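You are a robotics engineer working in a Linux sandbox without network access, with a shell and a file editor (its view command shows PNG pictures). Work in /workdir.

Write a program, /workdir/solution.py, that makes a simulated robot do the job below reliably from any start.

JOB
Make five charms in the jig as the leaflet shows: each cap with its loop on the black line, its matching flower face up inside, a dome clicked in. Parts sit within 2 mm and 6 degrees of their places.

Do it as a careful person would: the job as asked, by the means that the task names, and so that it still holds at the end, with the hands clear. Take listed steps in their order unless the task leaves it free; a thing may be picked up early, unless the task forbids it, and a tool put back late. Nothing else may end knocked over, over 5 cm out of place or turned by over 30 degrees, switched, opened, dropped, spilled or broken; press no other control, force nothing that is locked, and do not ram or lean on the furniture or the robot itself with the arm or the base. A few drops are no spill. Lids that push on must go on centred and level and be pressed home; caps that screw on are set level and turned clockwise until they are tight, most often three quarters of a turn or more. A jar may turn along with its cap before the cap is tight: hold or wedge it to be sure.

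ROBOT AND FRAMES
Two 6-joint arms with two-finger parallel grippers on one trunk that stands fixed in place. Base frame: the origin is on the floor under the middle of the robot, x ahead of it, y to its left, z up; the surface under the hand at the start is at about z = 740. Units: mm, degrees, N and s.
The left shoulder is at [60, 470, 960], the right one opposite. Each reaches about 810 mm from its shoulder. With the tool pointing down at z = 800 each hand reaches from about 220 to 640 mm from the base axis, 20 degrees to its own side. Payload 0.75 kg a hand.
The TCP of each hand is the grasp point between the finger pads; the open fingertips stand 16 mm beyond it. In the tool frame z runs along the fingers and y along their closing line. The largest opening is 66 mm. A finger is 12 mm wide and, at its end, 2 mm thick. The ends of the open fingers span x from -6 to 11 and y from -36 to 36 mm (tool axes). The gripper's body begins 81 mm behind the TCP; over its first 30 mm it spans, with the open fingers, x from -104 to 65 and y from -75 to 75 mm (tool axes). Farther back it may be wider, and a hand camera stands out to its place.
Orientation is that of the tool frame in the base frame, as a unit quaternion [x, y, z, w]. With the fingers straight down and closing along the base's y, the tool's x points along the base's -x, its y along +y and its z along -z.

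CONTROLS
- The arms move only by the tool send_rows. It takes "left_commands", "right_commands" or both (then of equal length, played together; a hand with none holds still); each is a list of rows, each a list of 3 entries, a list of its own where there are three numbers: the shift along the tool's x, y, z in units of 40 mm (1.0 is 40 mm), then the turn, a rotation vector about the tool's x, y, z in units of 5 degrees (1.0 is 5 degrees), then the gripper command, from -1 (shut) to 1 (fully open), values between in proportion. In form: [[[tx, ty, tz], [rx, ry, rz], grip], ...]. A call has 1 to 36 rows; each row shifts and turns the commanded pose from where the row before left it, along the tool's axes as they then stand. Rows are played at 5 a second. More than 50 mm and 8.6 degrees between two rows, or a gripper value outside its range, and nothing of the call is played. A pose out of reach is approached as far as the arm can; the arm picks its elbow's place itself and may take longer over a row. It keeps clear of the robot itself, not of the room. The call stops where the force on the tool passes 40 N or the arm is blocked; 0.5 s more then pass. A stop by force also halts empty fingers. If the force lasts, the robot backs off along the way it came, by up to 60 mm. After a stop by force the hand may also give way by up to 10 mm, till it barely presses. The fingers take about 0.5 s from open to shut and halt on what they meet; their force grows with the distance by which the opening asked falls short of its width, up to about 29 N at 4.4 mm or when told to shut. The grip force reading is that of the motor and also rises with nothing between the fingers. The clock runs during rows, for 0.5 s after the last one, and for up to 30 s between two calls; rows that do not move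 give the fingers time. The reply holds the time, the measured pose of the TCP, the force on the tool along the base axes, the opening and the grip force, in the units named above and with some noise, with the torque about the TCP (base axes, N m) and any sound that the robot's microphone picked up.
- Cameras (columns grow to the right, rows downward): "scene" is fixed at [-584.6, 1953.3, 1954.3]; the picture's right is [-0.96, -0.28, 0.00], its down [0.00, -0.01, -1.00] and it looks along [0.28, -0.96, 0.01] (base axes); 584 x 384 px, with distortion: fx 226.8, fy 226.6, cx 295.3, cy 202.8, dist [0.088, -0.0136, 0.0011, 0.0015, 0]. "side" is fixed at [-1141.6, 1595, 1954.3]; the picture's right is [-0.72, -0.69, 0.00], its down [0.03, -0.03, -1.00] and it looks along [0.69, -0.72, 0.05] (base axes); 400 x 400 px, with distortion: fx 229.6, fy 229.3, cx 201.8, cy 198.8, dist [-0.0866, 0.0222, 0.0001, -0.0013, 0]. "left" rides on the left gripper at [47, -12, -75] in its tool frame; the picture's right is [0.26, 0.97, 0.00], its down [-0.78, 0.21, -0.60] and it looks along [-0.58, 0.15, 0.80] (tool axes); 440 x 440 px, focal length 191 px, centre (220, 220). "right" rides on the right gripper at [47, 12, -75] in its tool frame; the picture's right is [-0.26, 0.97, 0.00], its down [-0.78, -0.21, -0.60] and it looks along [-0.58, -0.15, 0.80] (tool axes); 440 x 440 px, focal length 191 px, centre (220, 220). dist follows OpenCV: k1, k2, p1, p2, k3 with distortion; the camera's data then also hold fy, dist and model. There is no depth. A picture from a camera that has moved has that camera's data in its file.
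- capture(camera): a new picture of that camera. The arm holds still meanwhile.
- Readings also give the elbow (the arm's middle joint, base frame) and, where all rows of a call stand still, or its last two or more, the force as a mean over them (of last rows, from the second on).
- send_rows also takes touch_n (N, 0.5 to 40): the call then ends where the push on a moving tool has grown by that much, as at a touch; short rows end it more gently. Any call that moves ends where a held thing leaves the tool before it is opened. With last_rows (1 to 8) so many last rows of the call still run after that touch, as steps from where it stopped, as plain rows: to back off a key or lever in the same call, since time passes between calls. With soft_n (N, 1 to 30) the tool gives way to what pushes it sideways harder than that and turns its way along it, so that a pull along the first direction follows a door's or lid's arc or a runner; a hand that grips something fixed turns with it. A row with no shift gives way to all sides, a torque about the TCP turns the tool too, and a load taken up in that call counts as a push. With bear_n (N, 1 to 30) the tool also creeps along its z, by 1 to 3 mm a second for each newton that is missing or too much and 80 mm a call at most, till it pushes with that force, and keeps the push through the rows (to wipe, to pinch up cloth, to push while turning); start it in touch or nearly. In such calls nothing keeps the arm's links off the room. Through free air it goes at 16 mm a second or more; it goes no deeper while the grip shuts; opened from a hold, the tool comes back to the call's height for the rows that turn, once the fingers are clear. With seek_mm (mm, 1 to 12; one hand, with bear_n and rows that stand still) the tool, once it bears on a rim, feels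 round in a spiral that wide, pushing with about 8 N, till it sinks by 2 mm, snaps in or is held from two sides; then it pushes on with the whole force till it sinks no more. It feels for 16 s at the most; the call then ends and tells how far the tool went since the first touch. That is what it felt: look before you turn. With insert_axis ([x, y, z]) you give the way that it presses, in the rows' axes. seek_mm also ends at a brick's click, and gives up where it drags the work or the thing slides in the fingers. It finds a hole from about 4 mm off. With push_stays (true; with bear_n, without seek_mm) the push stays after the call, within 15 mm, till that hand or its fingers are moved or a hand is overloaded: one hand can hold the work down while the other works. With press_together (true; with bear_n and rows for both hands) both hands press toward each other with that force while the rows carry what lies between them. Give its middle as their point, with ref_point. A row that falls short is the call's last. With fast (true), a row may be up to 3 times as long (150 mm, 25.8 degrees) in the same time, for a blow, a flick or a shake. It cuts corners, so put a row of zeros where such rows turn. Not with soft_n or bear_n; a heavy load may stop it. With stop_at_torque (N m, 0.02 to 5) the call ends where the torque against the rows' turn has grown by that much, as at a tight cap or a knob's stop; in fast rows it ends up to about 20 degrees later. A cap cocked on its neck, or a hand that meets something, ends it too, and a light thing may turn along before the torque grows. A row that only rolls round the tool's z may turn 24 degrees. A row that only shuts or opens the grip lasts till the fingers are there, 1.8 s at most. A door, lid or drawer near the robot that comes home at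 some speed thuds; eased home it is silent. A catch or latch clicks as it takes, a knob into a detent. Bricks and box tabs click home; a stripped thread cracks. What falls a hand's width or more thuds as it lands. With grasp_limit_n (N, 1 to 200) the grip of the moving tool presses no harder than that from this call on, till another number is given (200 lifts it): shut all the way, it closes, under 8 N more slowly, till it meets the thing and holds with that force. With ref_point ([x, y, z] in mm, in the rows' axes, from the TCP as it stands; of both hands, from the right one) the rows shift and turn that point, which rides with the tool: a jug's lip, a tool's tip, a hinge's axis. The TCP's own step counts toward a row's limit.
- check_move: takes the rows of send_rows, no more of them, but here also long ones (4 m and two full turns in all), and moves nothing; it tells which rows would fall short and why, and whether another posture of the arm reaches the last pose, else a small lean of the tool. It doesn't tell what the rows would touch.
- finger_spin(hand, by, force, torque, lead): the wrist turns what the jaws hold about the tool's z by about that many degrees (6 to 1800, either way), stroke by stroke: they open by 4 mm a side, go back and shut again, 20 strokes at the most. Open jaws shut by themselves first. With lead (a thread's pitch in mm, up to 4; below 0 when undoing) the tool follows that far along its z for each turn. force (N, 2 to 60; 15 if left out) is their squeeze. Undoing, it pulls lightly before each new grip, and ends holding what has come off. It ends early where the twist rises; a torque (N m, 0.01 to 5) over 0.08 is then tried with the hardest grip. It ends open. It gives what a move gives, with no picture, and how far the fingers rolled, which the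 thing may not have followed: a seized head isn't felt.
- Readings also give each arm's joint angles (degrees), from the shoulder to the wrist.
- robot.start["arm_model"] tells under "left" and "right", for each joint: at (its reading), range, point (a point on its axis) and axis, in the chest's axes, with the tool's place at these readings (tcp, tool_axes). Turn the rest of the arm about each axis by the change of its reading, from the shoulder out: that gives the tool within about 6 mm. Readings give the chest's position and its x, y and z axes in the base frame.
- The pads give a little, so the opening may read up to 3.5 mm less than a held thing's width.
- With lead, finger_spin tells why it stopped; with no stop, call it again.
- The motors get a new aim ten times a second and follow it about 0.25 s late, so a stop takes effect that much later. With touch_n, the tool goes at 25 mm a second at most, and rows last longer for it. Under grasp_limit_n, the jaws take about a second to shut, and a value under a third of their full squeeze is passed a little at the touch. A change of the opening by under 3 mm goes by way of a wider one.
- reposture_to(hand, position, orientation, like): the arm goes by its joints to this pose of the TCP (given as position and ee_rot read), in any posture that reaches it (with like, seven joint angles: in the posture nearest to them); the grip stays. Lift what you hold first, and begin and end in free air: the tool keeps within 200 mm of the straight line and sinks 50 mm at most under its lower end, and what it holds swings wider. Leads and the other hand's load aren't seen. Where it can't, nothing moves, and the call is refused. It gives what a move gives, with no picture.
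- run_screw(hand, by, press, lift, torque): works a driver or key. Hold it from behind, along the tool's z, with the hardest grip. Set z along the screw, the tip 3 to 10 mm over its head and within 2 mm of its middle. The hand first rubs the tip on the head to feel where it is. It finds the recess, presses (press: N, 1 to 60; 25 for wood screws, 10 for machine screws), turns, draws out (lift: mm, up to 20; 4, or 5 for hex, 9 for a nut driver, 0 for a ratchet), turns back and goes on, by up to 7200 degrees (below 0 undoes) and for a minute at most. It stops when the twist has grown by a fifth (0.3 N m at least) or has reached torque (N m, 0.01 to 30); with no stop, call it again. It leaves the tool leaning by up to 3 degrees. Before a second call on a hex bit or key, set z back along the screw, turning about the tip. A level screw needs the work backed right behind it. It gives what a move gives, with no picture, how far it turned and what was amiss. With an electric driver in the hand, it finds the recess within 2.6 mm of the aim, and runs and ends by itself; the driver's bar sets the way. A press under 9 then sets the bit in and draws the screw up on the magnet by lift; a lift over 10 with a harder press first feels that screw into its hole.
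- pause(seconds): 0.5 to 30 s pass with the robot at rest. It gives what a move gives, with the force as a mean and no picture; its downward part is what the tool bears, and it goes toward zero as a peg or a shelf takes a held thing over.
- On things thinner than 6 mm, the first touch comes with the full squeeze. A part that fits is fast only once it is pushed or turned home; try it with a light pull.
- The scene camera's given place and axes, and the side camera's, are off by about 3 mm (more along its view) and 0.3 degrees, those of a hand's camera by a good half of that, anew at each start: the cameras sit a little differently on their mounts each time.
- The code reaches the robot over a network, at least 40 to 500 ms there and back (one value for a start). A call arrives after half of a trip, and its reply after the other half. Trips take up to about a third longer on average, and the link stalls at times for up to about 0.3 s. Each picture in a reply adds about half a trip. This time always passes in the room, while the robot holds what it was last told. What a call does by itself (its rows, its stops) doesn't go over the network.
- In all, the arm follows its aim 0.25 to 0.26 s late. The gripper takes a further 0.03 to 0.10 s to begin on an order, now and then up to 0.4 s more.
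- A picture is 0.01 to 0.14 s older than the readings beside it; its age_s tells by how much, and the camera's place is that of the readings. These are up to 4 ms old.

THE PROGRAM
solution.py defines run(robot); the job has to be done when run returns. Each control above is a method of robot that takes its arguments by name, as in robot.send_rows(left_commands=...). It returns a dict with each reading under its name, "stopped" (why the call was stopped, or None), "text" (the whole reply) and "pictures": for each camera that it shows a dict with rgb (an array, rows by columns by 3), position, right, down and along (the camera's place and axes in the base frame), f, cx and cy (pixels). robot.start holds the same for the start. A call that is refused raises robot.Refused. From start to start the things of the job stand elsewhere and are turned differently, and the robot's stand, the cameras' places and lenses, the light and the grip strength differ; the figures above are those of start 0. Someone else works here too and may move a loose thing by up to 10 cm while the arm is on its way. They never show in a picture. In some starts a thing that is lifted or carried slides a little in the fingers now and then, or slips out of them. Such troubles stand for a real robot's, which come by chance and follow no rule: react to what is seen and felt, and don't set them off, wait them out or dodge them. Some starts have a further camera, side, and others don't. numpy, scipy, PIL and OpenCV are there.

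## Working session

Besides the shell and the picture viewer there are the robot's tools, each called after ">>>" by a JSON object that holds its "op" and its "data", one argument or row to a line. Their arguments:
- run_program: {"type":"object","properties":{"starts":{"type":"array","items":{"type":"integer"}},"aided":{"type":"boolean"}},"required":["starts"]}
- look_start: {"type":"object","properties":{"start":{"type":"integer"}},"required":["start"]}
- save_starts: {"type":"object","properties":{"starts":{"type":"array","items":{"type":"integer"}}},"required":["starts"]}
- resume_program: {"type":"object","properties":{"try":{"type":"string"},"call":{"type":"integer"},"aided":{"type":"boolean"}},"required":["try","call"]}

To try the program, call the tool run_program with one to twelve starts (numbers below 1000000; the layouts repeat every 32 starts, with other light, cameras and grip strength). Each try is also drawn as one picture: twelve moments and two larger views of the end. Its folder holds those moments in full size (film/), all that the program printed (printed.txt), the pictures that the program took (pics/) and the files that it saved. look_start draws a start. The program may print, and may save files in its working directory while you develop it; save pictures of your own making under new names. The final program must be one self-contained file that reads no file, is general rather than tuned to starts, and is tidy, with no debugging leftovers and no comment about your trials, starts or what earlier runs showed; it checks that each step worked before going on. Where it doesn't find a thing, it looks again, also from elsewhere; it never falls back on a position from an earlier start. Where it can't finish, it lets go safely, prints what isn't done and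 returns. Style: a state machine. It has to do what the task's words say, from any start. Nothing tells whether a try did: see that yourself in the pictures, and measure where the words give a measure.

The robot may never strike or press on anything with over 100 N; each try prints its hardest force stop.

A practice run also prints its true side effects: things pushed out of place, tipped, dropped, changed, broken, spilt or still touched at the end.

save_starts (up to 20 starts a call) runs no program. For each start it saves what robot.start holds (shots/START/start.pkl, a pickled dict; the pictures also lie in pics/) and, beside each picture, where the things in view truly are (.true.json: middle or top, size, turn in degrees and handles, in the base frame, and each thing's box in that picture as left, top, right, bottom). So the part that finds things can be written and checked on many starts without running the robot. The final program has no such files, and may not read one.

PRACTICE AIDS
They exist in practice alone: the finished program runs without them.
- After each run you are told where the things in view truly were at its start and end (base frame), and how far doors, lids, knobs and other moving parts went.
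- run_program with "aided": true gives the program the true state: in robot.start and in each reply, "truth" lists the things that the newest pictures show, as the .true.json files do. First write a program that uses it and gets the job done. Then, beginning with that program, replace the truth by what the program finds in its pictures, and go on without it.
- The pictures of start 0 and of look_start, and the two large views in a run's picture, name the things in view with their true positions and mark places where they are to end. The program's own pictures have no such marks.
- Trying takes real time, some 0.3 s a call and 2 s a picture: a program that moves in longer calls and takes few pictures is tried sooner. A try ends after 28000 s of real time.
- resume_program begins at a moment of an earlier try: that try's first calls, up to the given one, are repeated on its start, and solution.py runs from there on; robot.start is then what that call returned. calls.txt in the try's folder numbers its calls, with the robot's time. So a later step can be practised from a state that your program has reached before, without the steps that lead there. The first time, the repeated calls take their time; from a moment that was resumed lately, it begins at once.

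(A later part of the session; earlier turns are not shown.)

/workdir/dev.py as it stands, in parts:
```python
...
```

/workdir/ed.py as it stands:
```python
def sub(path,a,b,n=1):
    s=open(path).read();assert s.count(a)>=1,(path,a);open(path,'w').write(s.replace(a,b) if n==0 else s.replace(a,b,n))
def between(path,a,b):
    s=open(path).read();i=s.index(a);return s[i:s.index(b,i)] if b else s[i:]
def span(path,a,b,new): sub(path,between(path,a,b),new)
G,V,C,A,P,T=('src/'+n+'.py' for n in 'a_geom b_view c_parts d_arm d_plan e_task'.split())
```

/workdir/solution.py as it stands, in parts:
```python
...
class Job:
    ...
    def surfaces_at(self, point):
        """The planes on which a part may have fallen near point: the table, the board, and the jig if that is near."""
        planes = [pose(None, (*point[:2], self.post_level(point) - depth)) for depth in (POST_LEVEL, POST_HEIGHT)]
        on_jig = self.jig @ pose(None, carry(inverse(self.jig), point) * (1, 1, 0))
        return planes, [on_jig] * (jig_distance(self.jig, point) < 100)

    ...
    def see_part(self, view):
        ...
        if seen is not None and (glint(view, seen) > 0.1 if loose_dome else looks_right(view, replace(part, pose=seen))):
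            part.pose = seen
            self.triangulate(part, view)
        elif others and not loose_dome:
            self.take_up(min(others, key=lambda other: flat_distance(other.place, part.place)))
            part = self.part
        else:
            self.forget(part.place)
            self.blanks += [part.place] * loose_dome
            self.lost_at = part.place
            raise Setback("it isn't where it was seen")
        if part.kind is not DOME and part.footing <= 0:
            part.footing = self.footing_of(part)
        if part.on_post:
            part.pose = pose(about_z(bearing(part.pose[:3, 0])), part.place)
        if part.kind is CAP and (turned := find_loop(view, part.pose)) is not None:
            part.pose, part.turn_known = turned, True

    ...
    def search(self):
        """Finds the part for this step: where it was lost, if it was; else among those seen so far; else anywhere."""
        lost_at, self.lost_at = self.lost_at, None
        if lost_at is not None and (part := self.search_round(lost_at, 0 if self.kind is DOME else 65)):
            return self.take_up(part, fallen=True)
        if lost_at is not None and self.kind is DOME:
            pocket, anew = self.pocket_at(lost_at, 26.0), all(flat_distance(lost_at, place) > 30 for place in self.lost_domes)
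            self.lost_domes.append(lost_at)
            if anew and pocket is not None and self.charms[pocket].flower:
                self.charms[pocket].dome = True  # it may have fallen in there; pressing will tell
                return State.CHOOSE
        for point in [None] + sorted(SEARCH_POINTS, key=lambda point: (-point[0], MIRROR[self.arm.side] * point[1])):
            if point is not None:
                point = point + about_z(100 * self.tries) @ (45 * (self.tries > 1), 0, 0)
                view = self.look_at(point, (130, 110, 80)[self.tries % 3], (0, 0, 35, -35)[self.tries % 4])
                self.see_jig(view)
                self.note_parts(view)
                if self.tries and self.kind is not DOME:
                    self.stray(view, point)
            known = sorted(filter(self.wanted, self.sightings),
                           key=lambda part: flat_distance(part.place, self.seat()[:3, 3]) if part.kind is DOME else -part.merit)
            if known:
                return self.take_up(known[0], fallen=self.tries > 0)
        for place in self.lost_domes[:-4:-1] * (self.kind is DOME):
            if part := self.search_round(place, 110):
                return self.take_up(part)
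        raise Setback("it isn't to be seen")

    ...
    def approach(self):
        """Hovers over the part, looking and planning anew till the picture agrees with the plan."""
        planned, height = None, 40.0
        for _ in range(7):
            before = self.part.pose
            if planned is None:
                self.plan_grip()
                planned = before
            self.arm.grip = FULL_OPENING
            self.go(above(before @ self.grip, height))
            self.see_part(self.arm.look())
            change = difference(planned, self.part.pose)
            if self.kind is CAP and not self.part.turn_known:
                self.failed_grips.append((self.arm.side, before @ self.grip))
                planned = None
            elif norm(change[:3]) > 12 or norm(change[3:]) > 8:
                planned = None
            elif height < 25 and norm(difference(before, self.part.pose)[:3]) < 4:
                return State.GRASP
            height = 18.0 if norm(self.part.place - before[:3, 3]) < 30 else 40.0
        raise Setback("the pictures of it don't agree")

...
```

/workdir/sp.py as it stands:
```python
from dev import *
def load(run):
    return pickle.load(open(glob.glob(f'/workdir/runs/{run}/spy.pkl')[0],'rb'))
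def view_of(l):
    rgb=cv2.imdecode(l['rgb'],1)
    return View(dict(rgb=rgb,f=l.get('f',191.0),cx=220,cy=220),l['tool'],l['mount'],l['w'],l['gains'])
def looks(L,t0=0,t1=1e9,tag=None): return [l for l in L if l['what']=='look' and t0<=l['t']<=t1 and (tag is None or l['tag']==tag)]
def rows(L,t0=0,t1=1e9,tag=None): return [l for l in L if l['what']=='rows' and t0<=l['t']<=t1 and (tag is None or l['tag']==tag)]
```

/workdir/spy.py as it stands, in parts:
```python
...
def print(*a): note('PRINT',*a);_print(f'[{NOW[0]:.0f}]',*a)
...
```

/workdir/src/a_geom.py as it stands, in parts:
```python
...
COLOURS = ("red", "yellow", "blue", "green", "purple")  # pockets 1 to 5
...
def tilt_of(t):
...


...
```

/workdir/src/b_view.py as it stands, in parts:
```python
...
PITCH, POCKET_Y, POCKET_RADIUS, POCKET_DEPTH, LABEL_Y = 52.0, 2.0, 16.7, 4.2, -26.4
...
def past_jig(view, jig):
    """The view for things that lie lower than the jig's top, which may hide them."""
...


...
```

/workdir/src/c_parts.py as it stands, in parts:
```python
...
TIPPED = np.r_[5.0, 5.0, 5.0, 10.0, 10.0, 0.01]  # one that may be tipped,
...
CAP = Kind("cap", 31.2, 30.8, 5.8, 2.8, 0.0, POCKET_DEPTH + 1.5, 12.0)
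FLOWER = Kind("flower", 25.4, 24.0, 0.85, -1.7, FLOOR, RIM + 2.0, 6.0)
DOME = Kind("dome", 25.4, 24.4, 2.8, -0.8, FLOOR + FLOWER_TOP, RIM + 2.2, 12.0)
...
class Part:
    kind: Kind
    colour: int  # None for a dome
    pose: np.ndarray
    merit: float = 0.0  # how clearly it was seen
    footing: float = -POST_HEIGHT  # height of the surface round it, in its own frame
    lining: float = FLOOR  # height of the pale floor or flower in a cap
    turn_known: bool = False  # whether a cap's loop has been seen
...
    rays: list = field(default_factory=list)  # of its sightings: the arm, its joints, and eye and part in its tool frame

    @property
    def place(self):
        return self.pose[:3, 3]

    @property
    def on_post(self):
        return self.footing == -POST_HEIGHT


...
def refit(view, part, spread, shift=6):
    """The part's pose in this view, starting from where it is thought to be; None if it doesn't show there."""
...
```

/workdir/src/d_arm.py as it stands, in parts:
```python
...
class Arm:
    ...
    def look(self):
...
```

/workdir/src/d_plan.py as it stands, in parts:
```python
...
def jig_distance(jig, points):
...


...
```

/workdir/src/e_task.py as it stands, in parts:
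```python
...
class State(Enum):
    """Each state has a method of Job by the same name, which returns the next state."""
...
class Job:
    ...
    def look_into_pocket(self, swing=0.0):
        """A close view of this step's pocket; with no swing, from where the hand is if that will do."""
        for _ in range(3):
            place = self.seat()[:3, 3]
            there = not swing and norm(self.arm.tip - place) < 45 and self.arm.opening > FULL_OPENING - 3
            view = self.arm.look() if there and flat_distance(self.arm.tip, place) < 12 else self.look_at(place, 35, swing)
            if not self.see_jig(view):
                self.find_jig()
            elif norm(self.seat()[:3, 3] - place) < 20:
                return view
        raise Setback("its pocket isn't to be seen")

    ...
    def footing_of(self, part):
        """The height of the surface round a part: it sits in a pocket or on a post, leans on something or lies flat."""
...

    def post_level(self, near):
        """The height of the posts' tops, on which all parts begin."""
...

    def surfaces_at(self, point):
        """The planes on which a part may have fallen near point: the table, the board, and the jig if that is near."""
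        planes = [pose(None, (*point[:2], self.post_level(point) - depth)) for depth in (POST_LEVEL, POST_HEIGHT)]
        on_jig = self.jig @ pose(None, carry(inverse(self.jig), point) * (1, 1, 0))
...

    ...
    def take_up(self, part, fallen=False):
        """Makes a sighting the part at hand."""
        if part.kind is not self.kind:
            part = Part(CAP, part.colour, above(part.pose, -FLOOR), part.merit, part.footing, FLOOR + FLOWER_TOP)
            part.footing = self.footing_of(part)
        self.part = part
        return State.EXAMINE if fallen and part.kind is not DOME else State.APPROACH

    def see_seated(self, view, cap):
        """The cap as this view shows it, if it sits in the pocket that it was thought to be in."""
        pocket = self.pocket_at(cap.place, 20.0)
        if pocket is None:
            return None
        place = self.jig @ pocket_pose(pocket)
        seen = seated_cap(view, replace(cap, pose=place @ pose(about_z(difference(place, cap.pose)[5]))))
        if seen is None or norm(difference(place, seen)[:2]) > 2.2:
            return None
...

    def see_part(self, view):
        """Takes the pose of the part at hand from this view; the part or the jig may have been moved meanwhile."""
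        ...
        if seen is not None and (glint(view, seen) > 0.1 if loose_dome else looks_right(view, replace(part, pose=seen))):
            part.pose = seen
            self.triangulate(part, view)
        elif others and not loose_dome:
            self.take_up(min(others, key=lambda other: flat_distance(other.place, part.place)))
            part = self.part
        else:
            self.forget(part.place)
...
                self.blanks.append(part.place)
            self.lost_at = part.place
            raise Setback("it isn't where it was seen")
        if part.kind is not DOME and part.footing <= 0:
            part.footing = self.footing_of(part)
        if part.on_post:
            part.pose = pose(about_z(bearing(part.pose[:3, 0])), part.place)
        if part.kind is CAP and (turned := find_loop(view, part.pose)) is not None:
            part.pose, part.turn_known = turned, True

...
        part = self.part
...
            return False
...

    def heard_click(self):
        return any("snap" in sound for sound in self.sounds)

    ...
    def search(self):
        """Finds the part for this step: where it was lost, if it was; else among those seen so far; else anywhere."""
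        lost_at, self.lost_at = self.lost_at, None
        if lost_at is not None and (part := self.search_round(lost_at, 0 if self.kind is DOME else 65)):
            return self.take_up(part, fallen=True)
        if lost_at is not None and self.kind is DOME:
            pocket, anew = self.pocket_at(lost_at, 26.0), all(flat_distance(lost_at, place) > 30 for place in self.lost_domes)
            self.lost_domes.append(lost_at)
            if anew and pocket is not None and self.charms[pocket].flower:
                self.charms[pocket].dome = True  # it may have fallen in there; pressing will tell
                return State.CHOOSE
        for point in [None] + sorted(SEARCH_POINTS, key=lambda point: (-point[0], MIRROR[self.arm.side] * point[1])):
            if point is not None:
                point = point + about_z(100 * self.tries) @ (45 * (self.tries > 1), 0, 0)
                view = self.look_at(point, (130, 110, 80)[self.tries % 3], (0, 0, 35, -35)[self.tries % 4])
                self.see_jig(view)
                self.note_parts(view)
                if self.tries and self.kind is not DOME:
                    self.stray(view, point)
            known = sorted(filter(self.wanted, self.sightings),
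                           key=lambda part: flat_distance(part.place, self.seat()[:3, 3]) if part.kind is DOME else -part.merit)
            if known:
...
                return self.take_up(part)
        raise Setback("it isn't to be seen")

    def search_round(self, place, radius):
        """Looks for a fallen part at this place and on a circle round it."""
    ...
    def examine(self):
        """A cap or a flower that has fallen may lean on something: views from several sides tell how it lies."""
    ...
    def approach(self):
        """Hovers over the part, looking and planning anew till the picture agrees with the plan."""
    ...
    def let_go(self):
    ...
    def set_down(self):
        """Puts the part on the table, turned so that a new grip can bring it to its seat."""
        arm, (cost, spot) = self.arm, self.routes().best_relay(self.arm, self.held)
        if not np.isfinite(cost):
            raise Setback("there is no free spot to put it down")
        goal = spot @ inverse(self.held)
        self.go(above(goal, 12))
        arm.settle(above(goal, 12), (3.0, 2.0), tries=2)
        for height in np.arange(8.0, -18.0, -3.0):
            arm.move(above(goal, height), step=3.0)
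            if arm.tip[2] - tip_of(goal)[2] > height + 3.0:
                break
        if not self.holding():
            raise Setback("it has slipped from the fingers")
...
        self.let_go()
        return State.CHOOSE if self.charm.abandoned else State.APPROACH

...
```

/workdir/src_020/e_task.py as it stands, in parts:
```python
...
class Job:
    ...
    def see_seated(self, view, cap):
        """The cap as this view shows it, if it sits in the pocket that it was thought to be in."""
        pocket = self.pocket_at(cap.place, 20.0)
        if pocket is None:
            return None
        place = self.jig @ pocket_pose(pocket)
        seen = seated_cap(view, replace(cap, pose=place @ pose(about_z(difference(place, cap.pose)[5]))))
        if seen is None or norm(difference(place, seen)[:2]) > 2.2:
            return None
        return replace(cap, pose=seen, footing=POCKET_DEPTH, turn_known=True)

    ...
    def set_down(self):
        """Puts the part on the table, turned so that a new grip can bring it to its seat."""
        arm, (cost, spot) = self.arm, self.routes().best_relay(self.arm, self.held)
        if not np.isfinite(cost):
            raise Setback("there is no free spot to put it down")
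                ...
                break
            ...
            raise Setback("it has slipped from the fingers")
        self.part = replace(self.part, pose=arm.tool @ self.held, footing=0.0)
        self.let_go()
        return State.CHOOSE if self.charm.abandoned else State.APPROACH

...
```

```bash
cd /workdir && python3 - <<'E'
from ed import *
sub(T,"        return planes, [on_jig] * (jig_distance(self.jig, point) < 100)","        return planes, [on_jig] if jig_distance(self.jig, point) < 100 else []")
sub(T,"            self.blanks += [part.place] * loose_dome\n","            if loose_dome:\n                self.blanks.append(part.place)\n")
sub(T,'''        for place in self.lost_domes[:-4:-1] * (self.kind is DOME):
            if part := self.search_round(place, 110):''','''        for place in reversed(self.lost_domes[-3:]):
            if self.kind is DOME and (part := self.search_round(place, 110)):''')
sub(C,'''# whether a cap's loop has been seen
''','''# whether a cap's loop has been seen
    tilt_known: bool = False  # whether it has been put down flat, or looked at from several sides
''')
sub(T,'''            part.footing = self.footing_of(part)
        return State.APPROACH

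''','''            part.footing = self.footing_of(part)
        part.tilt_known = True
        return State.APPROACH

''')
sub(T,"footing=POCKET_DEPTH, turn_known=True)","footing=POCKET_DEPTH, turn_known=True, tilt_known=True)")
sub(T,"pose=arm.tool @ self.held, footing=0.0)\n        self.let_go()","pose=arm.tool @ self.held, footing=0.0, tilt_known=True, rays=[])\n        self.let_go()")
sub(T,'''    def heard_click(''','''    def may_lean(self, view):
        """Whether the part at hand needs a closer look, as it doesn't plainly sit level on a post."""
        part = self.part
        if part.kind is DOME or part.tilt_known:
            return False
        tipped = refit(past_jig(view, self.jig), part, TIPPED, 0)
        return tipped is None or tilt_of(tipped) > 7 or abs(part.place[2] - self.post_level(part.place)) > 3.5

    def heard_click(''')
sub(T,'''            self.see_part(self.arm.look())
''','''            view = self.arm.look()
            self.see_part(view)
            if self.may_lean(view):
                return State.EXAMINE
''')
sub(T,"return self.take_up(known[0], fallen=self.tries > 0)","return self.take_up(known[0], fallen=not known[0].on_post)")
E
cat > t_smoke.py <<'E'
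from sp import *
class Stub(Job):
    def __init__(s,views):
        st=pickle.load(open('shots/0/start.pkl','rb'))
        class R: start=st;Refused=KeyError
        Job.__init__(s,R());s.V=views;s.n=0;l=views[0];s.arm=s.arms[l['side']];s.calibration.state=l['cal'].copy();s.jig=l['jig'];s.calibration.jig=l['jig']
        s.arm.look=lambda:s.look_at(0,0)
    def look_at(s,*a):
        l=s.V[s.n%len(s.V)];s.n+=1;s.arm.q=l['q'];return view_of(l)
    def go(s,g): pass
    def use(s,x): pass
C=pickle.load(open('loose.pkl','rb'))
for c in C[:14]:
    j=Stub([c['views'][min(i,len(c['views'])-1)] for i in (3,0,1,4,2,3,3,3)]);j.kind=DOME;j.lost_at=c['tip'];j.posts=[np.array([500,-200,757+c['off'][2]])]*9
    try:
        r=j.search();p=j.part;print(c['run'],c['how'],c['z'],r.name,(p.place-c['p']+(0,0,4)).round(),p.footing,round(p.merit,2),end=' ');j.n=0;j.V=[c['views'][3]];print(j.approach().name)
    except Setback as e: print(c['run'],'setback',e)
for r,t0,k,kind in (('022_start160',151,0,FLOWER),('022_start170',130,0,FLOWER),('022_start175',171,0,FLOWER),('022_start187',378,3,CAP),('022_start172',376,2,CAP),('022_start163',111,0,CAP),('022_start181',102,1,CAP)):
    L=load(r);V=looks(L,t0);j=Stub(V);j.pocket,j.kind=k,kind;x=[x for x in V[-1]['truth'] if COLOURS[k] in x[0] and ('cap' in x[0])==(kind is CAP)][0];j.lost_at=np.array(x[1])
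    try:
        s=j.search();print(r,x,s.name,j.part.place.round(),round(tilt_of(j.part.pose)),end=' ');j.examine();print(j.part.place.round(),round(tilt_of(j.part.pose)),j.part.footing,end=' ');print(j.approach().name)
    except Setback as e: print(r,'setback',e)
E
python3 t_smoke.py
```

```text
021_start130 0 761.0 APPROACH [ 1. -0. -3.] -8.0 0.2 GRASP
021_start130 1 753.0 APPROACH [ 1. -0.  0.] 0.0 0.66 GRASP
021_start130 2 776.0 APPROACH [ 3. -2. -1.] 0.0 0.75 021_start130 setback it isn't where it was seen
021_start130 3 744.0 APPROACH [ 0. -2.  9.] 0.0 0.56 GRASP
021_start133 0 761.0 APPROACH [-1. -0.  1.] -8.0 0.17 GRASP
021_start133 1 753.0 APPROACH [-1. -1.  0.] 0.0 0.77 GRASP
021_start133 2 753.0 APPROACH [0. 0. 0.] 0.0 0.77 GRASP
021_start133 3 744.0 APPROACH [2. 3. 0.] 0.0 0.77 GRASP
021_start136 0 761.0 APPROACH [ 0.  1. -0.] -8.0 0.18 GRASP
021_start136 1 753.0 APPROACH [39. -7. -9.] 0.0 0.61 GRASP
021_start136 2 753.0 APPROACH [0. 1. 0.] 0.0 0.62 GRASP
021_start136 3 772.0 APPROACH [-3.  6. -9.] 0.0 0.65 GRASP
021_start136 4 773.0 APPROACH [-0. -0.  3.] 0.0 0.62 021_start136 setback it isn't where it was seen
021_start139 0 761.0 APPROACH [ 1. -0. -1.] -8.0 0.21 GRASP
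022_start160 ('red flower disc', [571.0, -72.0, 755.0], 88.0, 23) EXAMINE [576. -70. 747.] 23 [575. -70. 748.] 23 -1.8856871736930907 GRASP
022_start170 ('red flower disc', [570.0, -74.0, 755.0], 84.0, 24) EXAMINE [571. -76. 758.] 23 [569. -78. 761.] 24 -1.9909148885405445 GRASP
022_start175 ('red flower disc', [612.0, -136.0, 754.0], 85.0, 21) EXAMINE [ 616. -137.  744.] 0 [ 607. -140.  751.] 22 -1.8566306228415759 GRASP
022_start187 ('green charm cap', [522.0, 219.0, 756.0], -80.0, 19) EXAMINE [527. 213. 752.] 13 [527. 213. 756.] 22 -1.8636333154889388 GRASP
022_start172 ('blue charm cap', [405.0, -62.0, 771.0], -141.0, 3) EXAMINE [404. -60. 761.] 0 [404. -60. 761.] 2 0.0 GRASP
022_start163 ('red charm cap', [377.0, -76.0, 743.0], -56.0, 0) EXAMINE [373. -78. 739.] 0 [373. -78. 740.] 0 -8.0 GRASP
022_start181 ('yellow charm cap', [482.0, 158.0, 756.0], -98.0, 27) EXAMINE [482. 153. 748.] 24 [482. 153. 750.] 31 -2.5447697932318 GRASP
```

```bash
cd /workdir && wc -l src/*.py && cat build.sh && cat src/e_task.py
```

```text
  256 src/a_geom.py
  304 src/b_view.py
  350 src/c_parts.py
  183 src/d_arm.py
  124 src/d_plan.py
  742 src/e_task.py
 1959 total
#!/bin/bash
cat src/[a-e]_*.py "$@" > solution.py && python3 -c "import ast;ast.parse(open('solution.py').read())" && python3 -m pyflakes solution.py 2>/dev/null | head


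# ---------------------------------------------------------------------------- the job

class State(Enum):
    """Each state has a method of Job by the same name, which returns the next state."""
    WAKE = auto()
    CALIBRATE = auto()
    CHOOSE = auto()
    SEARCH = auto()
    EXAMINE = auto()
    APPROACH = auto()
    GRASP = auto()
    CARRY = auto()
    PLACE = auto()
    SET_DOWN = auto()
    CHECK_CAP = auto()
    CHECK_FLOWER = auto()
    CENTRE = auto()
    PRESS = auto()
    RECOVER = auto()
    FINISH = auto()
    DONE = auto()


@dataclass
class Charm:
    """What is known to be in one pocket."""
    cap: np.ndarray = None  # its pose in the jig's frame, once it sits there
    skew: float = 0.0  # how far its loop is off the line
    flower: bool = False
    dome: bool = False  # laid in
    clicked: bool = False
    reviewed: bool = False
    abandoned: bool = False

    def lacks(self, kind):
        return self.cap is None if kind is CAP else not self.flower if kind is FLOWER else not self.clicked


LEAFLET = [(0, CAP), (0, FLOWER), (0, DOME)] + [(pocket, kind) for kind in (CAP, FLOWER, DOME) for pocket in (1, 2, 3, 4)]
# Views of the jig that bring every joint into play: mm along it, distance, swing and lean.
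CALIBRATION_VIEWS = ((0, 130, 0, 20), (-50, 90, 55, 12), (0, 120, 105, 0), (40, 130, 25, 28), (-40, 70, 0, 35),
                     (-30, 100, 0, -8), (30, 60, -25, 20), (50, 90, -55, 12), (0, 120, -105, 0))
SEARCH_POINTS = [np.array([x, y, TABLE + POST_LEVEL]) for x in (630, 480, 330) for y in range(-330, 331, 110)]
RELAY_SPOTS = list(itertools.product((270, 300, 335, 370), range(-240, 241, 40)))
MOST_SETBACKS, MOST_STATES = 8, 900
MOST_SKEW = 3.8


def pocket_pose(pocket):
    return pose(None, (pocket_x(pocket), POCKET_Y, -POCKET_DEPTH))


class Job:
    def __init__(self, robot):
        self.robot, self.calibration = robot, Calibration()
        self.sounds = []  # heard since the last part was taken
        self.arms = {side: Arm(robot, side, self.calibration, self.sounds) for side in SIDES}
        self.arm = None  # the one in use; the other is parked
        self.calibrated = set()
        self.charms = [Charm() for _ in COLOURS]
        self.pocket, self.kind = LEAFLET[0]  # the step at hand
        self.setbacks = Counter()
        self.sightings, self.posts = [], []  # loose parts, and the places of emptied posts
        self.blanks = []  # places where a dome seemed to lie, but the fingers found none
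        self.lost_at = None  # where the part of this step was last had
        self.lost_domes = []  # where domes were last had that weren't found again at once
        self.part, self.grip = None, None  # the part at hand, and the tool's pose in its frame
        self.held = None  # its pose in the tool frame
        self.turn = TURNS[0]  # how a round part is to be turned in its seat
        self.failed_grips = []
        self.jig = None  # as last seen by the arm in use

    def run(self):
        state, count = State.WAKE, 0
        while state is not State.DONE:
            count += 1
            try:
                state = getattr(self, state.name.lower())()
            except (Setback, self.robot.Refused, np.linalg.LinAlgError) as setback:
                self.complain(setback)
                state = State.DONE if state is State.FINISH else State.RECOVER
            if count > MOST_STATES and state is not State.DONE:
                state = State.FINISH
        self.report()

    def complain(self, trouble):
        print(f"{COLOURS[self.pocket].capitalize()} {self.kind.name}: {trouble}.")
        self.setbacks[self.pocket, self.kind] += 1

    def report(self):
        faults = [f"the {kind.name} of the {COLOURS[pocket]} charm" for pocket, kind in LEAFLET if self.charms[pocket].lacks(kind)]
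        faults += [f"the {colour} cap's loop is off its line" for colour, charm in zip(COLOURS, self.charms) if abs(charm.skew) > 6]
        print("Not done: " + "; ".join(faults) + "." if faults else "All five charms are made.")

    # ------------------------------------------------------------------ moving and looking

    @property
    def charm(self):
        return self.charms[self.pocket]

    @property
    def tries(self):
        """How often the step at hand has gone wrong."""
        return self.setbacks[self.pocket, self.kind]

    @property
    def filled(self):
        return [pocket for pocket, charm in enumerate(self.charms) if charm.cap is not None]

    @property
    def safe_level(self):
        """A height at which the fingertips and what they hold pass over everything."""
        if self.jig is None:
            return JIG_TOP + 50
        return max(carry(self.jig, (x, y, 0))[2] for x in (-140, 140) for y in (-36, 36)) + (24 if self.held is not None else 32)

    @staticmethod
    def parking(side):
        return tool_with_tip(leaning(30 * MIRROR[side], 0), (300, -330 * MIRROR[side], 900))

    def use(self, side):
        if self.arm is not None and self.arm.side != side:
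            self.arm.travel(self.parking(self.arm.side), self.safe_level)
            self.jig = self.calibration.jig
        self.arm = self.arms[side]

    def go(self, goal):
        self.arm.travel(goal, self.safe_level)

    def look_at(self, point, distance, swing=0.0):
        """A view of point from the nearer arm, or from the one that holds a part."""
        if self.held is None:
            self.use(min(SIDES, key=lambda side: flat_distance(point, SHOULDER[side]) - 40 * (self.arms[side] is self.arm)))
            self.arm.grip = FULL_OPENING
        goal = viewpoint(self.arm.side, point, distance, swing)
        self.go(goal if self.jig is None else above(goal, beyond(self.safe_level - 10, tip_of(goal)[2])))
        return self.arm.look()

    def look_round(self, point):
        """Views of point from four sides."""
        views = []
        for ahead, swing in ((0, 0), (0, 75), (45, 0), (0, -75)):
            forward = unit((point - SHOULDER[self.arm.side]) * (1, 1, 0))
            views.append(self.look_at(point + ahead * forward, 55, swing + 15 * (self.tries % 3 - 1)))
            self.see_jig(views[-1])
        return views

    def see_jig(self, view):
        """Takes the jig's pose from this view if it shows there."""
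        if self.held is not None:
            view.hide(carry(view.tool @ self.held, np.vstack([ring(17, 0, 12), ring(17, DOME_TOP, 12)])))
        fit = fit_jig(view, self.calibration.jig, self.filled)
        if fit is None or tilt_of(fit.pose) > 20 or abs(fit.pose[2, 3] - JIG_TOP) > 40:
            return False
        if self.calibration.jig is None:
            self.calibration.forget_jig(fit.pose)
        seen = inverse(view.tool) @ fit.pose
        self.calibration.learn(self.arm.side, self.arm.q, seen, fit.covariance)
        view.tool = self.arm.tool
        self.jig = view.tool @ seen
        return True

    def find_jig(self):
        last = np.array([420.0, 0.0, JIG_TOP]) if self.jig is None else self.jig[:3, 3]
        for point in [last] + sorted(SEARCH_POINTS, key=lambda point: flat_distance(point, last)):
            if self.see_jig(self.look_at(point, 150)):
                return
        raise Setback("the jig isn't to be seen")

    def look_into_pocket(self, swing=0.0):
        """A close view of this step's pocket; with no swing, from where the hand is if that will do."""
        for _ in range(3):
            place = self.seat()[:3, 3]
            there = not swing and norm(self.arm.tip - place) < 45 and self.arm.opening > FULL_OPENING - 3
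            view = self.arm.look() if there and flat_distance(self.arm.tip, place) < 12 else self.look_at(place, 35, swing)
            if not self.see_jig(view):
                self.find_jig()
            elif norm(self.seat()[:3, 3] - place) < 20:
                return view
        raise Setback("its pocket isn't to be seen")

    def pocket_at(self, place, within=7.0):
        """The pocket in or over which this place lies, if any."""
        return next((k for k in range(5) if flat_distance(place, (self.jig @ pocket_pose(k))[:3, 3]) < within), None)

    def on_jig(self, place):
        local = carry(inverse(self.jig), place)
        return bool((np.abs(local[:2]) < JIG_HALF + 3).all() and local[2] > -7)

    def footing_of(self, part):
        """The height of the surface round a part: it sits in a pocket or on a post, leans on something or lies flat."""
        if self.on_jig(part.place):
            return POCKET_DEPTH if part.kind is CAP and self.pocket_at(part.place) is not None else 0.0
        if tilt_of(part.pose) > 8:
            return -tilt_of(part.pose) / 12
        return 0.0 if part.place[2] < self.post_level(part.place) - 5.5 else -POST_HEIGHT

    def post_level(self, near):
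        """The height of the posts' tops, on which all parts begin."""
        places = sorted(self.posts + [part.place for part in self.sightings], key=lambda place: flat_distance(place, near))
        return np.median([place[2] for place in places[:9]]) if places else TABLE + POST_LEVEL

    def surfaces_at(self, point):
        """The planes on which a part may have fallen near point: the table, the board, and the jig if that is near."""
        planes = [pose(None, (*point[:2], self.post_level(point) - depth)) for depth in (POST_LEVEL, POST_HEIGHT)]
        on_jig = self.jig @ pose(None, carry(inverse(self.jig), point) * (1, 1, 0))
        return planes, [on_jig] if jig_distance(self.jig, point) < 100 else []

    def is_loose(self, part):
        pocket = self.pocket_at(part.place)
        if pocket is not None and (pocket in self.filled or part.merit < 0.22):
            return False
        return -15 < part.place[2] - TABLE < 60

    def note_parts(self, view, level=None, on_jig=False):
        """Remembers the loose parts that this view shows, and returns them: those on posts, or fallen ones at a level."""
        parts = spot_parts(view if on_jig else past_jig(view, self.jig), level or TABLE + POST_LEVEL, level is not None)
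        parts = [part for part in parts if self.is_loose(part) and self.on_jig(part.place) == on_jig]
        for part in parts:
            part.rays = next((other.rays for other in self.sightings if flat_distance(other.place, part.place) < 22), [])
            self.triangulate(part, view)
            part.rays.append((self.arm, self.arm.q, carry(inverse(view.tool), [view.camera[:3, 3], part.place])))
            self.forget(part.place)
            self.sightings.append(part)
        for part in parts:
            part.footing = -POST_HEIGHT if part.kind is DOME else self.footing_of(part)
        return parts

    def triangulate(self, part, view):
        """One view tells a part's distance only by its size; this corrects it by the same arm's earlier views."""
        ray, total, weight = unit(part.place - view.camera[:3, 3]), 0.0, 1.0
        for q, ends in (sighting[1:] for sighting in part.rays if sighting[0] is self.arm):
            eye, point = carry(self.calibration.tool(self.arm.side, q), ends)
            slope, miss = np.cross(unit(point - eye), [ray, part.place - eye]) / (0.2 + 0.003 * norm(point - eye))
            farther = np.clip(-(slope @ miss) / (slope @ slope + 1e-9), -7, 7)
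            if norm(miss + farther * slope) < 3:
                total, weight = total + farther * (slope @ slope), weight + slope @ slope
        part.pose = shifted(part.pose, ray * total / weight)

    def forget(self, place):
        self.sightings = [other for other in self.sightings if flat_distance(other.place, place) > 22]

    def wanted(self, part):
        """Whether this is a part for the step at hand. A cap that holds its flower is spotted as a flower."""
        kind = FLOWER if self.kind is CAP and self.charm.flower else self.kind
        return part.kind is kind and (kind is DOME or part.colour == self.pocket)

    def stray(self, view, point):
        """The cap or flower for this step, if the view shows it near point, at whatever height it lies."""
        low, high = self.surfaces_at(point)
        for level, on_jig in [(plane[2, 3] + 3, False) for plane in low] + [(plane[2, 3], True) for plane in high]:
            for part in filter(self.wanted, self.note_parts(view, level, on_jig)):
                return part
        return None

    def stray_dome(self, point):
        """A dome that lies near point, back on its post or on any surface; None if there seems to be none."""
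        view = self.look_at(point, 55)
        for dome in filter(self.wanted, self.note_parts(view)):
            if flat_distance(dome.place, point) < 25:
                return dome
        views, (low, high) = self.look_round(point), self.surfaces_at(point)
        domes = [dome for plane in low for dome in spot_loose_domes([past_jig(view, self.jig) for view in views], plane)]
        for plane, depth in itertools.product(high, (0.0, POCKET_DEPTH)):
            domes += [replace(dome, footing=depth) for dome in spot_loose_domes(views, above(plane, -depth))
                      if self.on_jig(dome.place) and (depth > 0) == (self.pocket_at(dome.place, 5.0) is not None)]
        taken = [(part.place, 20) for part in self.sightings] + [(place, 5) for place in self.blanks]
        taken += [((self.jig @ pocket_pose(k))[:3, 3], 20 if self.charms[k].dome else 7) for k in self.filled]
        domes = [dome for dome in domes if all(norm(dome.place - place) > radius for place, radius in taken)]
        dome = max(domes, key=lambda dome: dome.merit + (dome.place[2] - flat_distance(dome.place, point) / 2) / 400, default=None)
        if dome and self.on_jig(dome.place) and self.pocket_at(dome.place, 26.0) in self.filled:
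            dome.footing = RIM - POCKET_DEPTH + 1
        return dome

    def take_up(self, part, fallen=False):
        """Makes a sighting the part at hand."""
        if part.kind is not self.kind:
            part = Part(CAP, part.colour, above(part.pose, -FLOOR), part.merit, part.footing, FLOOR + FLOWER_TOP)
            part.footing = self.footing_of(part)
        self.part = part
        return State.EXAMINE if fallen and part.kind is not DOME else State.APPROACH

    def see_seated(self, view, cap):
        """The cap as this view shows it, if it sits in the pocket that it was thought to be in."""
        pocket = self.pocket_at(cap.place, 20.0)
        if pocket is None:
            return None
        place = self.jig @ pocket_pose(pocket)
        seen = seated_cap(view, replace(cap, pose=place @ pose(about_z(difference(place, cap.pose)[5]))))
        if seen is None or norm(difference(place, seen)[:2]) > 2.2:
            return None
        return replace(cap, pose=seen, footing=POCKET_DEPTH, turn_known=True, tilt_known=True)
< truncated lines 305-460 >
...m.lacks(self.kind) and not self.charm.abandoned:
                return State.PRESS if self.kind is DOME and self.charm.dome else State.SEARCH
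        for self.pocket, charm in enumerate(self.charms):
            if not charm.reviewed and not charm.abandoned:
                charm.reviewed = True
                return State.CHECK_CAP
        return State.FINISH

    def search(self):
        """Finds the part for this step: where it was lost, if it was; else among those seen so far; else anywhere."""
        lost_at, self.lost_at = self.lost_at, None
        if lost_at is not None and (part := self.search_round(lost_at, 0 if self.kind is DOME else 65)):
            return self.take_up(part, fallen=True)
        if lost_at is not None and self.kind is DOME:
            pocket, anew = self.pocket_at(lost_at, 26.0), all(flat_distance(lost_at, place) > 30 for place in self.lost_domes)
            self.lost_domes.append(lost_at)
            if anew and pocket is not None and self.charms[pocket].flower:
                self.charms[pocket].dome = True  # it may have fallen in there; pressing will tell
                return State.CHOOSE
        for point in [None] + sorted(SEARCH_POINTS, key=lambda point: (-point[0], MIRROR[self.arm.side] * point[1])):
            if point is not None:
                point = point + about_z(100 * self.tries) @ (45 * (self.tries > 1), 0, 0)
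                view = self.look_at(point, (130, 110, 80)[self.tries % 3], (0, 0, 35, -35)[self.tries % 4])
                self.see_jig(view)
                self.note_parts(view)
                if self.tries and self.kind is not DOME:
                    self.stray(view, point)
            known = sorted(filter(self.wanted, self.sightings),
                           key=lambda part: flat_distance(part.place, self.seat()[:3, 3]) if part.kind is DOME else -part.merit)
            if known:
                return self.take_up(known[0], fallen=not known[0].on_post)
        for place in reversed(self.lost_domes[-3:]):
            if self.kind is DOME and (part := self.search_round(place, 110)):
                return self.take_up(part)
        raise Setback("it isn't to be seen")

    def search_round(self, place, radius):
        """Looks for a fallen part at this place and on a circle round it."""
        centre = np.r_[place[:2], self.post_level(place)]
        for point in centre + np.vstack([np.zeros(3), ring(radius, 0, int(radius / 18) + bool(radius))]):
            if self.kind is DOME:
                part = self.stray_dome(point)
            else:
                view = self.look_at(point, 70)
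                self.see_jig(view)
                part = self.stray(view, point)
            if part:
                return part
        return None

    def examine(self):
        """A cap or a flower that has fallen may lean on something: views from several sides tell how it lies."""
        part, on_jig = self.part, self.on_jig(self.part.place)
        t = fit_leaning([view if on_jig else past_jig(view, self.jig) for view in self.look_round(part.place)], part)
        if t is not None:
            ground = self.jig if self.on_jig(t[:3, 3]) else np.eye(4)
            if angle_between(t[:3, 2], ground[:3, 2]) < 6:
                t = pose(ground[:3, :3] @ about_z(bearing((inverse(ground) @ t)[:3, 0])), t[:3, 3])
            part.pose = t
            part.footing = self.footing_of(part)
        part.tilt_known = True
        return State.APPROACH

    def approach(self):
        """Hovers over the part, looking and planning anew till the picture agrees with the plan."""
        planned, height = None, 40.0
        for _ in range(7):
            before = self.part.pose
            if planned is None:
                self.plan_grip()
                planned = before
            self.arm.grip = FULL_OPENING
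            self.go(above(before @ self.grip, height))
            view = self.arm.look()
            self.see_part(view)
            if self.may_lean(view):
                return State.EXAMINE
            change = difference(planned, self.part.pose)
            if self.kind is CAP and not self.part.turn_known:
                self.failed_grips.append((self.arm.side, before @ self.grip))
                planned = None
            elif norm(change[:3]) > 12 or norm(change[3:]) > 8:
                planned = None
            elif height < 25 and norm(difference(before, self.part.pose)[:3]) < 4:
                return State.GRASP
            height = 18.0 if norm(self.part.place - before[:3, 3]) < 30 else 40.0
        raise Setback("the pictures of it don't agree")

    def grasp(self):
        arm, part = self.arm, self.part
        goal, flat = part.pose @ self.grip, part.footing >= part.kind.toe - 0.5
        self.failed_grips.append((arm.side, goal))
        arm.grip, self.lost_at = part.kind.width + SPARE, part.place
        if flat:  # the fingertips come to rest on the surface, where friction would keep them from shifting
            arm.move(above(goal, 4), step=8.0)
            arm.settle(above(goal, 4), (1.0, 1.5), tries=4)
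            goal = above(goal, -0.5 * min(len(self.failed_grips), 4))
            arm.move(goal, step=3.0)
            arm.settle(goal, (2.0, 0.7), tries=2)
        else:
            arm.move(above(goal, 6), goal, step=8.0)
            arm.settle(goal, (1.0, 0.8))
        if flat_distance(arm.tip, tip_of(goal)) > 3.5 or arm.tip[2] - tip_of(goal)[2] > (5.5 if flat else 2.0):
            raise Setback("the fingers don't get round it")
        arm.set_grip(0, grasp_limit_n=part.kind.squeeze)
        self.forget(part.place)
        if part.on_post:
            self.posts.append(part.place)
        if not -1.3 < arm.opening - part.kind.gauge < 2:
            if part.kind is DOME and not part.on_post:
                self.blanks.append(part.place)
            arm.set_grip(part.kind.width + SPARE)
            raise Setback("the fingers missed it")
        self.held = inverse(arm.tool) @ part.pose
        self.held[1, 3] = 0.0
        self.failed_grips = []
        self.sounds.clear()
        arm.move(above(arm.tool, 25), step=10.0)
        self.see_held(arm.look())
        return State.CARRY

    def carry(self):
        """Brings the part over its seat, till the picture shows both where they are expected."""
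        for _ in range(4):
            turns = TURNS[:1] if self.kind is CAP else TURNS
            tools = self.release_pose(turns)
            costs = strain(self.arm, tools) + np.linalg.norm((tools - self.arm.tool)[:, :3, :3], axis=(1, 2))
            if costs.min() > 14 and self.routes().best_relay(self.arm, self.held)[0] + 8 < costs.min():
                return State.SET_DOWN
            if not np.isfinite(costs.min()):
                raise Setback("there is no way to its place")
            self.turn, goal = turns[np.argmin(costs)], tools[np.argmin(costs)]
            self.go(above(goal, 16))
            view = self.arm.look()
            self.see_held(view)
            if not self.see_jig(view):
                self.find_jig()
                continue
            change = difference(goal, self.release_pose(self.turn))
            if norm(change[:3]) < 7 and norm(change[3:]) < 6:
                return State.PLACE
        raise Setback("the pictures of its place don't agree")

    def place(self):
        arm, goal, middle = self.arm, self.release_pose(self.turn), self.held[:3, 3]
        arm.move(above(goal, 4), step=8.0)
        arm.settle(above(goal, 4), (1.5, 1.8), middle, tries=3)
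        arm.move(goal, step=3.0)
        arm.settle(goal, (0.8 if self.kind is CAP else 0.6, 1.2), middle, 1.5 if self.kind is CAP else 5.0, tries=12)
        if not self.holding():
            raise Setback("it has slipped from the fingers")
        if flat_distance(carry(arm.tool, middle), carry(goal, middle)) > 1.3:
            raise Setback("the hand doesn't come to rest over its place")
        self.let_go()
        if self.kind is not DOME:
            return State.CHECK_CAP if self.kind is CAP else State.CHECK_FLOWER
        self.charm.dome, self.charm.clicked = True, self.heard_click()
        return State.CHECK_CAP if self.charm.clicked else State.PRESS

    def let_go(self):
        arm = self.arm
        self.lost_at, self.held = arm.tip, None
        arm.set_grip(self.kind.width + 8)
        arm.move(above(arm.tool, 22), step=10.0)
        arm.set_grip(FULL_OPENING)

    def set_down(self):
        """Puts the part on the table, turned so that a new grip can bring it to its seat."""
        arm, (cost, spot) = self.arm, self.routes().best_relay(self.arm, self.held)
        if not np.isfinite(cost):
            raise Setback("there is no free spot to put it down")
        goal = spot @ inverse(self.held)
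        self.go(above(goal, 12))
        arm.settle(above(goal, 12), (3.0, 2.0), tries=2)
        for height in np.arange(8.0, -18.0, -3.0):
            arm.move(above(goal, height), step=3.0)
            if arm.tip[2] - tip_of(goal)[2] > height + 3.0:
                break
        if not self.holding():
            raise Setback("it has slipped from the fingers")
        self.part = replace(self.part, pose=arm.tool @ self.held, footing=0.0, tilt_known=True, rays=[])
        self.let_go()
        return State.CHOOSE if self.charm.abandoned else State.APPROACH

    def check_cap(self):
        """Looks whether the cap sits in its pocket with its loop on the line; in doubt, from more than one side."""
        charm, caps, skews = self.charm, [], []
        for swing in (0.0, 40.0, -40.0):
            view = self.look_into_pocket(swing)
            place = self.jig @ pocket_pose(self.pocket)
            cap = self.see_seated(view, Part(CAP, self.pocket, place, 1.0, lining=FLOOR + FLOWER_TOP * charm.flower))
            if cap is not None:
                caps.append(cap)
                skews.append(difference(place, cap.pose)[5])
                if abs(np.median(skews)) < MOST_SKEW - 0.8 or len(skews) > 1 and np.abs(skews).min() > MOST_SKEW:
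                    break
        self.kind, self.lost_at, charm.cap = CAP, place[:3, 3], None
        if not caps:
            self.complain("it isn't in its pocket")
            return State.SEARCH if self.tries <= MOST_SETBACKS else State.RECOVER
        charm.skew = float(np.median(skews))
        if abs(charm.skew) > MOST_SKEW and self.tries < (MOST_SETBACKS - 2 if abs(charm.skew) > 5 else 3):
            self.complain(f"its loop is {abs(charm.skew):.0f} degrees off the line")
            return self.take_up(caps[-1])
        charm.cap = pose(None, np.r_[carry(inverse(self.jig), caps[-1].place)[:2], -POCKET_DEPTH])
        return State.CHOOSE

    def check_flower(self):
        """Looks whether the flower lies face up in its cap. One edge may still be up: the dome will flatten it."""
        view = self.look_into_pocket()
        seat = self.seat() @ pose(None, (0, 0, FLOOR + 1))
        flower = refit(view, Part(FLOWER, self.pocket, seat), ASKEW, 14)
        if flower is not None and shows_flower(view, flower, self.pocket) and flat_distance(flower[:3, 3], seat[:3, 3]) > 3.5:
            self.complain("it lies on the cap's rim")
            return State.CENTRE if self.tries <= MOST_SETBACKS else State.RECOVER
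        self.charm.flower = bool(shows_flower(view, seat, self.pocket))
        self.lost_at = seat[:3, 3]
        return State.CHOOSE if self.charm.flower else State.SEARCH

    def centre(self):
        """Shifts a flower or a dome off the cap's rim by closing the fingers round it, each time from other sides."""
        across = 20 * np.abs(np.sin(np.radians(HEADINGS - 90 * self.tries)))
        grip = self.reach_seat(grips_on(RIM + 1.0, RIM + 0.3), across)
        arm, goal = self.arm, self.seat() @ grip
        arm.grip = 52.0
        arm.move(above(goal, 8), goal, step=8.0)
        arm.settle(goal, (0.8, 0.6), spin=5.0)
        arm.set_grip(self.kind.width + 0.5, grasp_limit_n=5)
        arm.play([arm.aim] * 5)
        self.let_go()
        return State.CHECK_FLOWER if self.kind is FLOWER else State.PRESS

    def press(self):
        """Presses the dome's top with the shut fingertips till it clicks."""
        top = DOME.seat + DOME_TOP
        grip = self.reach_seat(grips_on(top + 0.3, top))
        arm, seat = self.arm, self.seat()
        goal, point = seat @ grip, carry(inverse(grip), (0, 0, top))
        arm.set_grip(7.0, grasp_limit_n=200)
        arm.move(above(goal, 8), above(goal, 3.5), step=8.0)
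        arm.settle(above(goal, 3.5), (1.0, 1.0), point, 5.0)
        for sunk in arm.pushes(point, -seat[:3, 2], (2, 4, 6, 8, 10, 12, 15, 18, 22)):
            self.charm.clicked = self.heard_click()
            if self.charm.clicked or sunk > 7.5:
                break
        arm.move(above(arm.tool, 22), step=10.0)
        arm.set_grip(FULL_OPENING)
        if self.charm.clicked:
            return State.CHECK_CAP
        if sunk > 7.5:
            self.charm.dome, self.lost_at = False, seat[:3, 3]
            raise Setback("there is none in the cap")
        self.complain("it hasn't clicked")
        return State.CENTRE if self.tries <= MOST_SETBACKS else State.RECOVER

    def recover(self):
        """Gets the hand into free air after a setback, and decides how to go on."""
        given_up = self.tries > MOST_SETBACKS
        if self.tries > MOST_SETBACKS + 3 or given_up and len(self.calibrated) < 2:
            return State.FINISH
        self.charm.abandoned |= given_up
        if self.arm is None:
            return State.WAKE
        arm = self.arm
        if self.held is not None and not self.holding():
            self.lost_at, self.held = arm.tip, None
            if self.kind is DOME and flat_distance(self.lost_at, self.seat()[:3, 3]) < 8:
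                self.charm.dome = True
        elif self.held is None and arm.opening > 10:
            arm.grip = min(arm.opening + 6, FULL_OPENING)
        arm.move(above(arm.tool, max(10.0, self.safe_level + 15 - arm.tip[2])), step=12.0)
        arm.reposture(within_reach(arm.side, above(arm.tool, 15), 570.0))
        if len(self.calibrated) < 2:
            return State.CALIBRATE
        if self.held is not None:
            return State.SET_DOWN if given_up else State.CARRY
        if given_up or not self.charm.lacks(self.kind) or self.kind is DOME and self.charm.dome:
            return State.CHOOSE
        if self.kind is not DOME and self.lost_at is not None and flat_distance(self.lost_at, self.seat()[:3, 3]) < 30:
            return State.CHECK_CAP if self.kind is CAP else State.CHECK_FLOWER
        return State.SEARCH

    def finish(self):
        if self.arm is not None:
            if self.holding():
                self.arm.move(above(self.arm.tool, TABLE + 35 - self.arm.tip[2]), step=8.0)
                self.let_go()
            self.go(self.parking(self.arm.side))
        return State.DONE


def run(robot):
    Job(robot).run()
```

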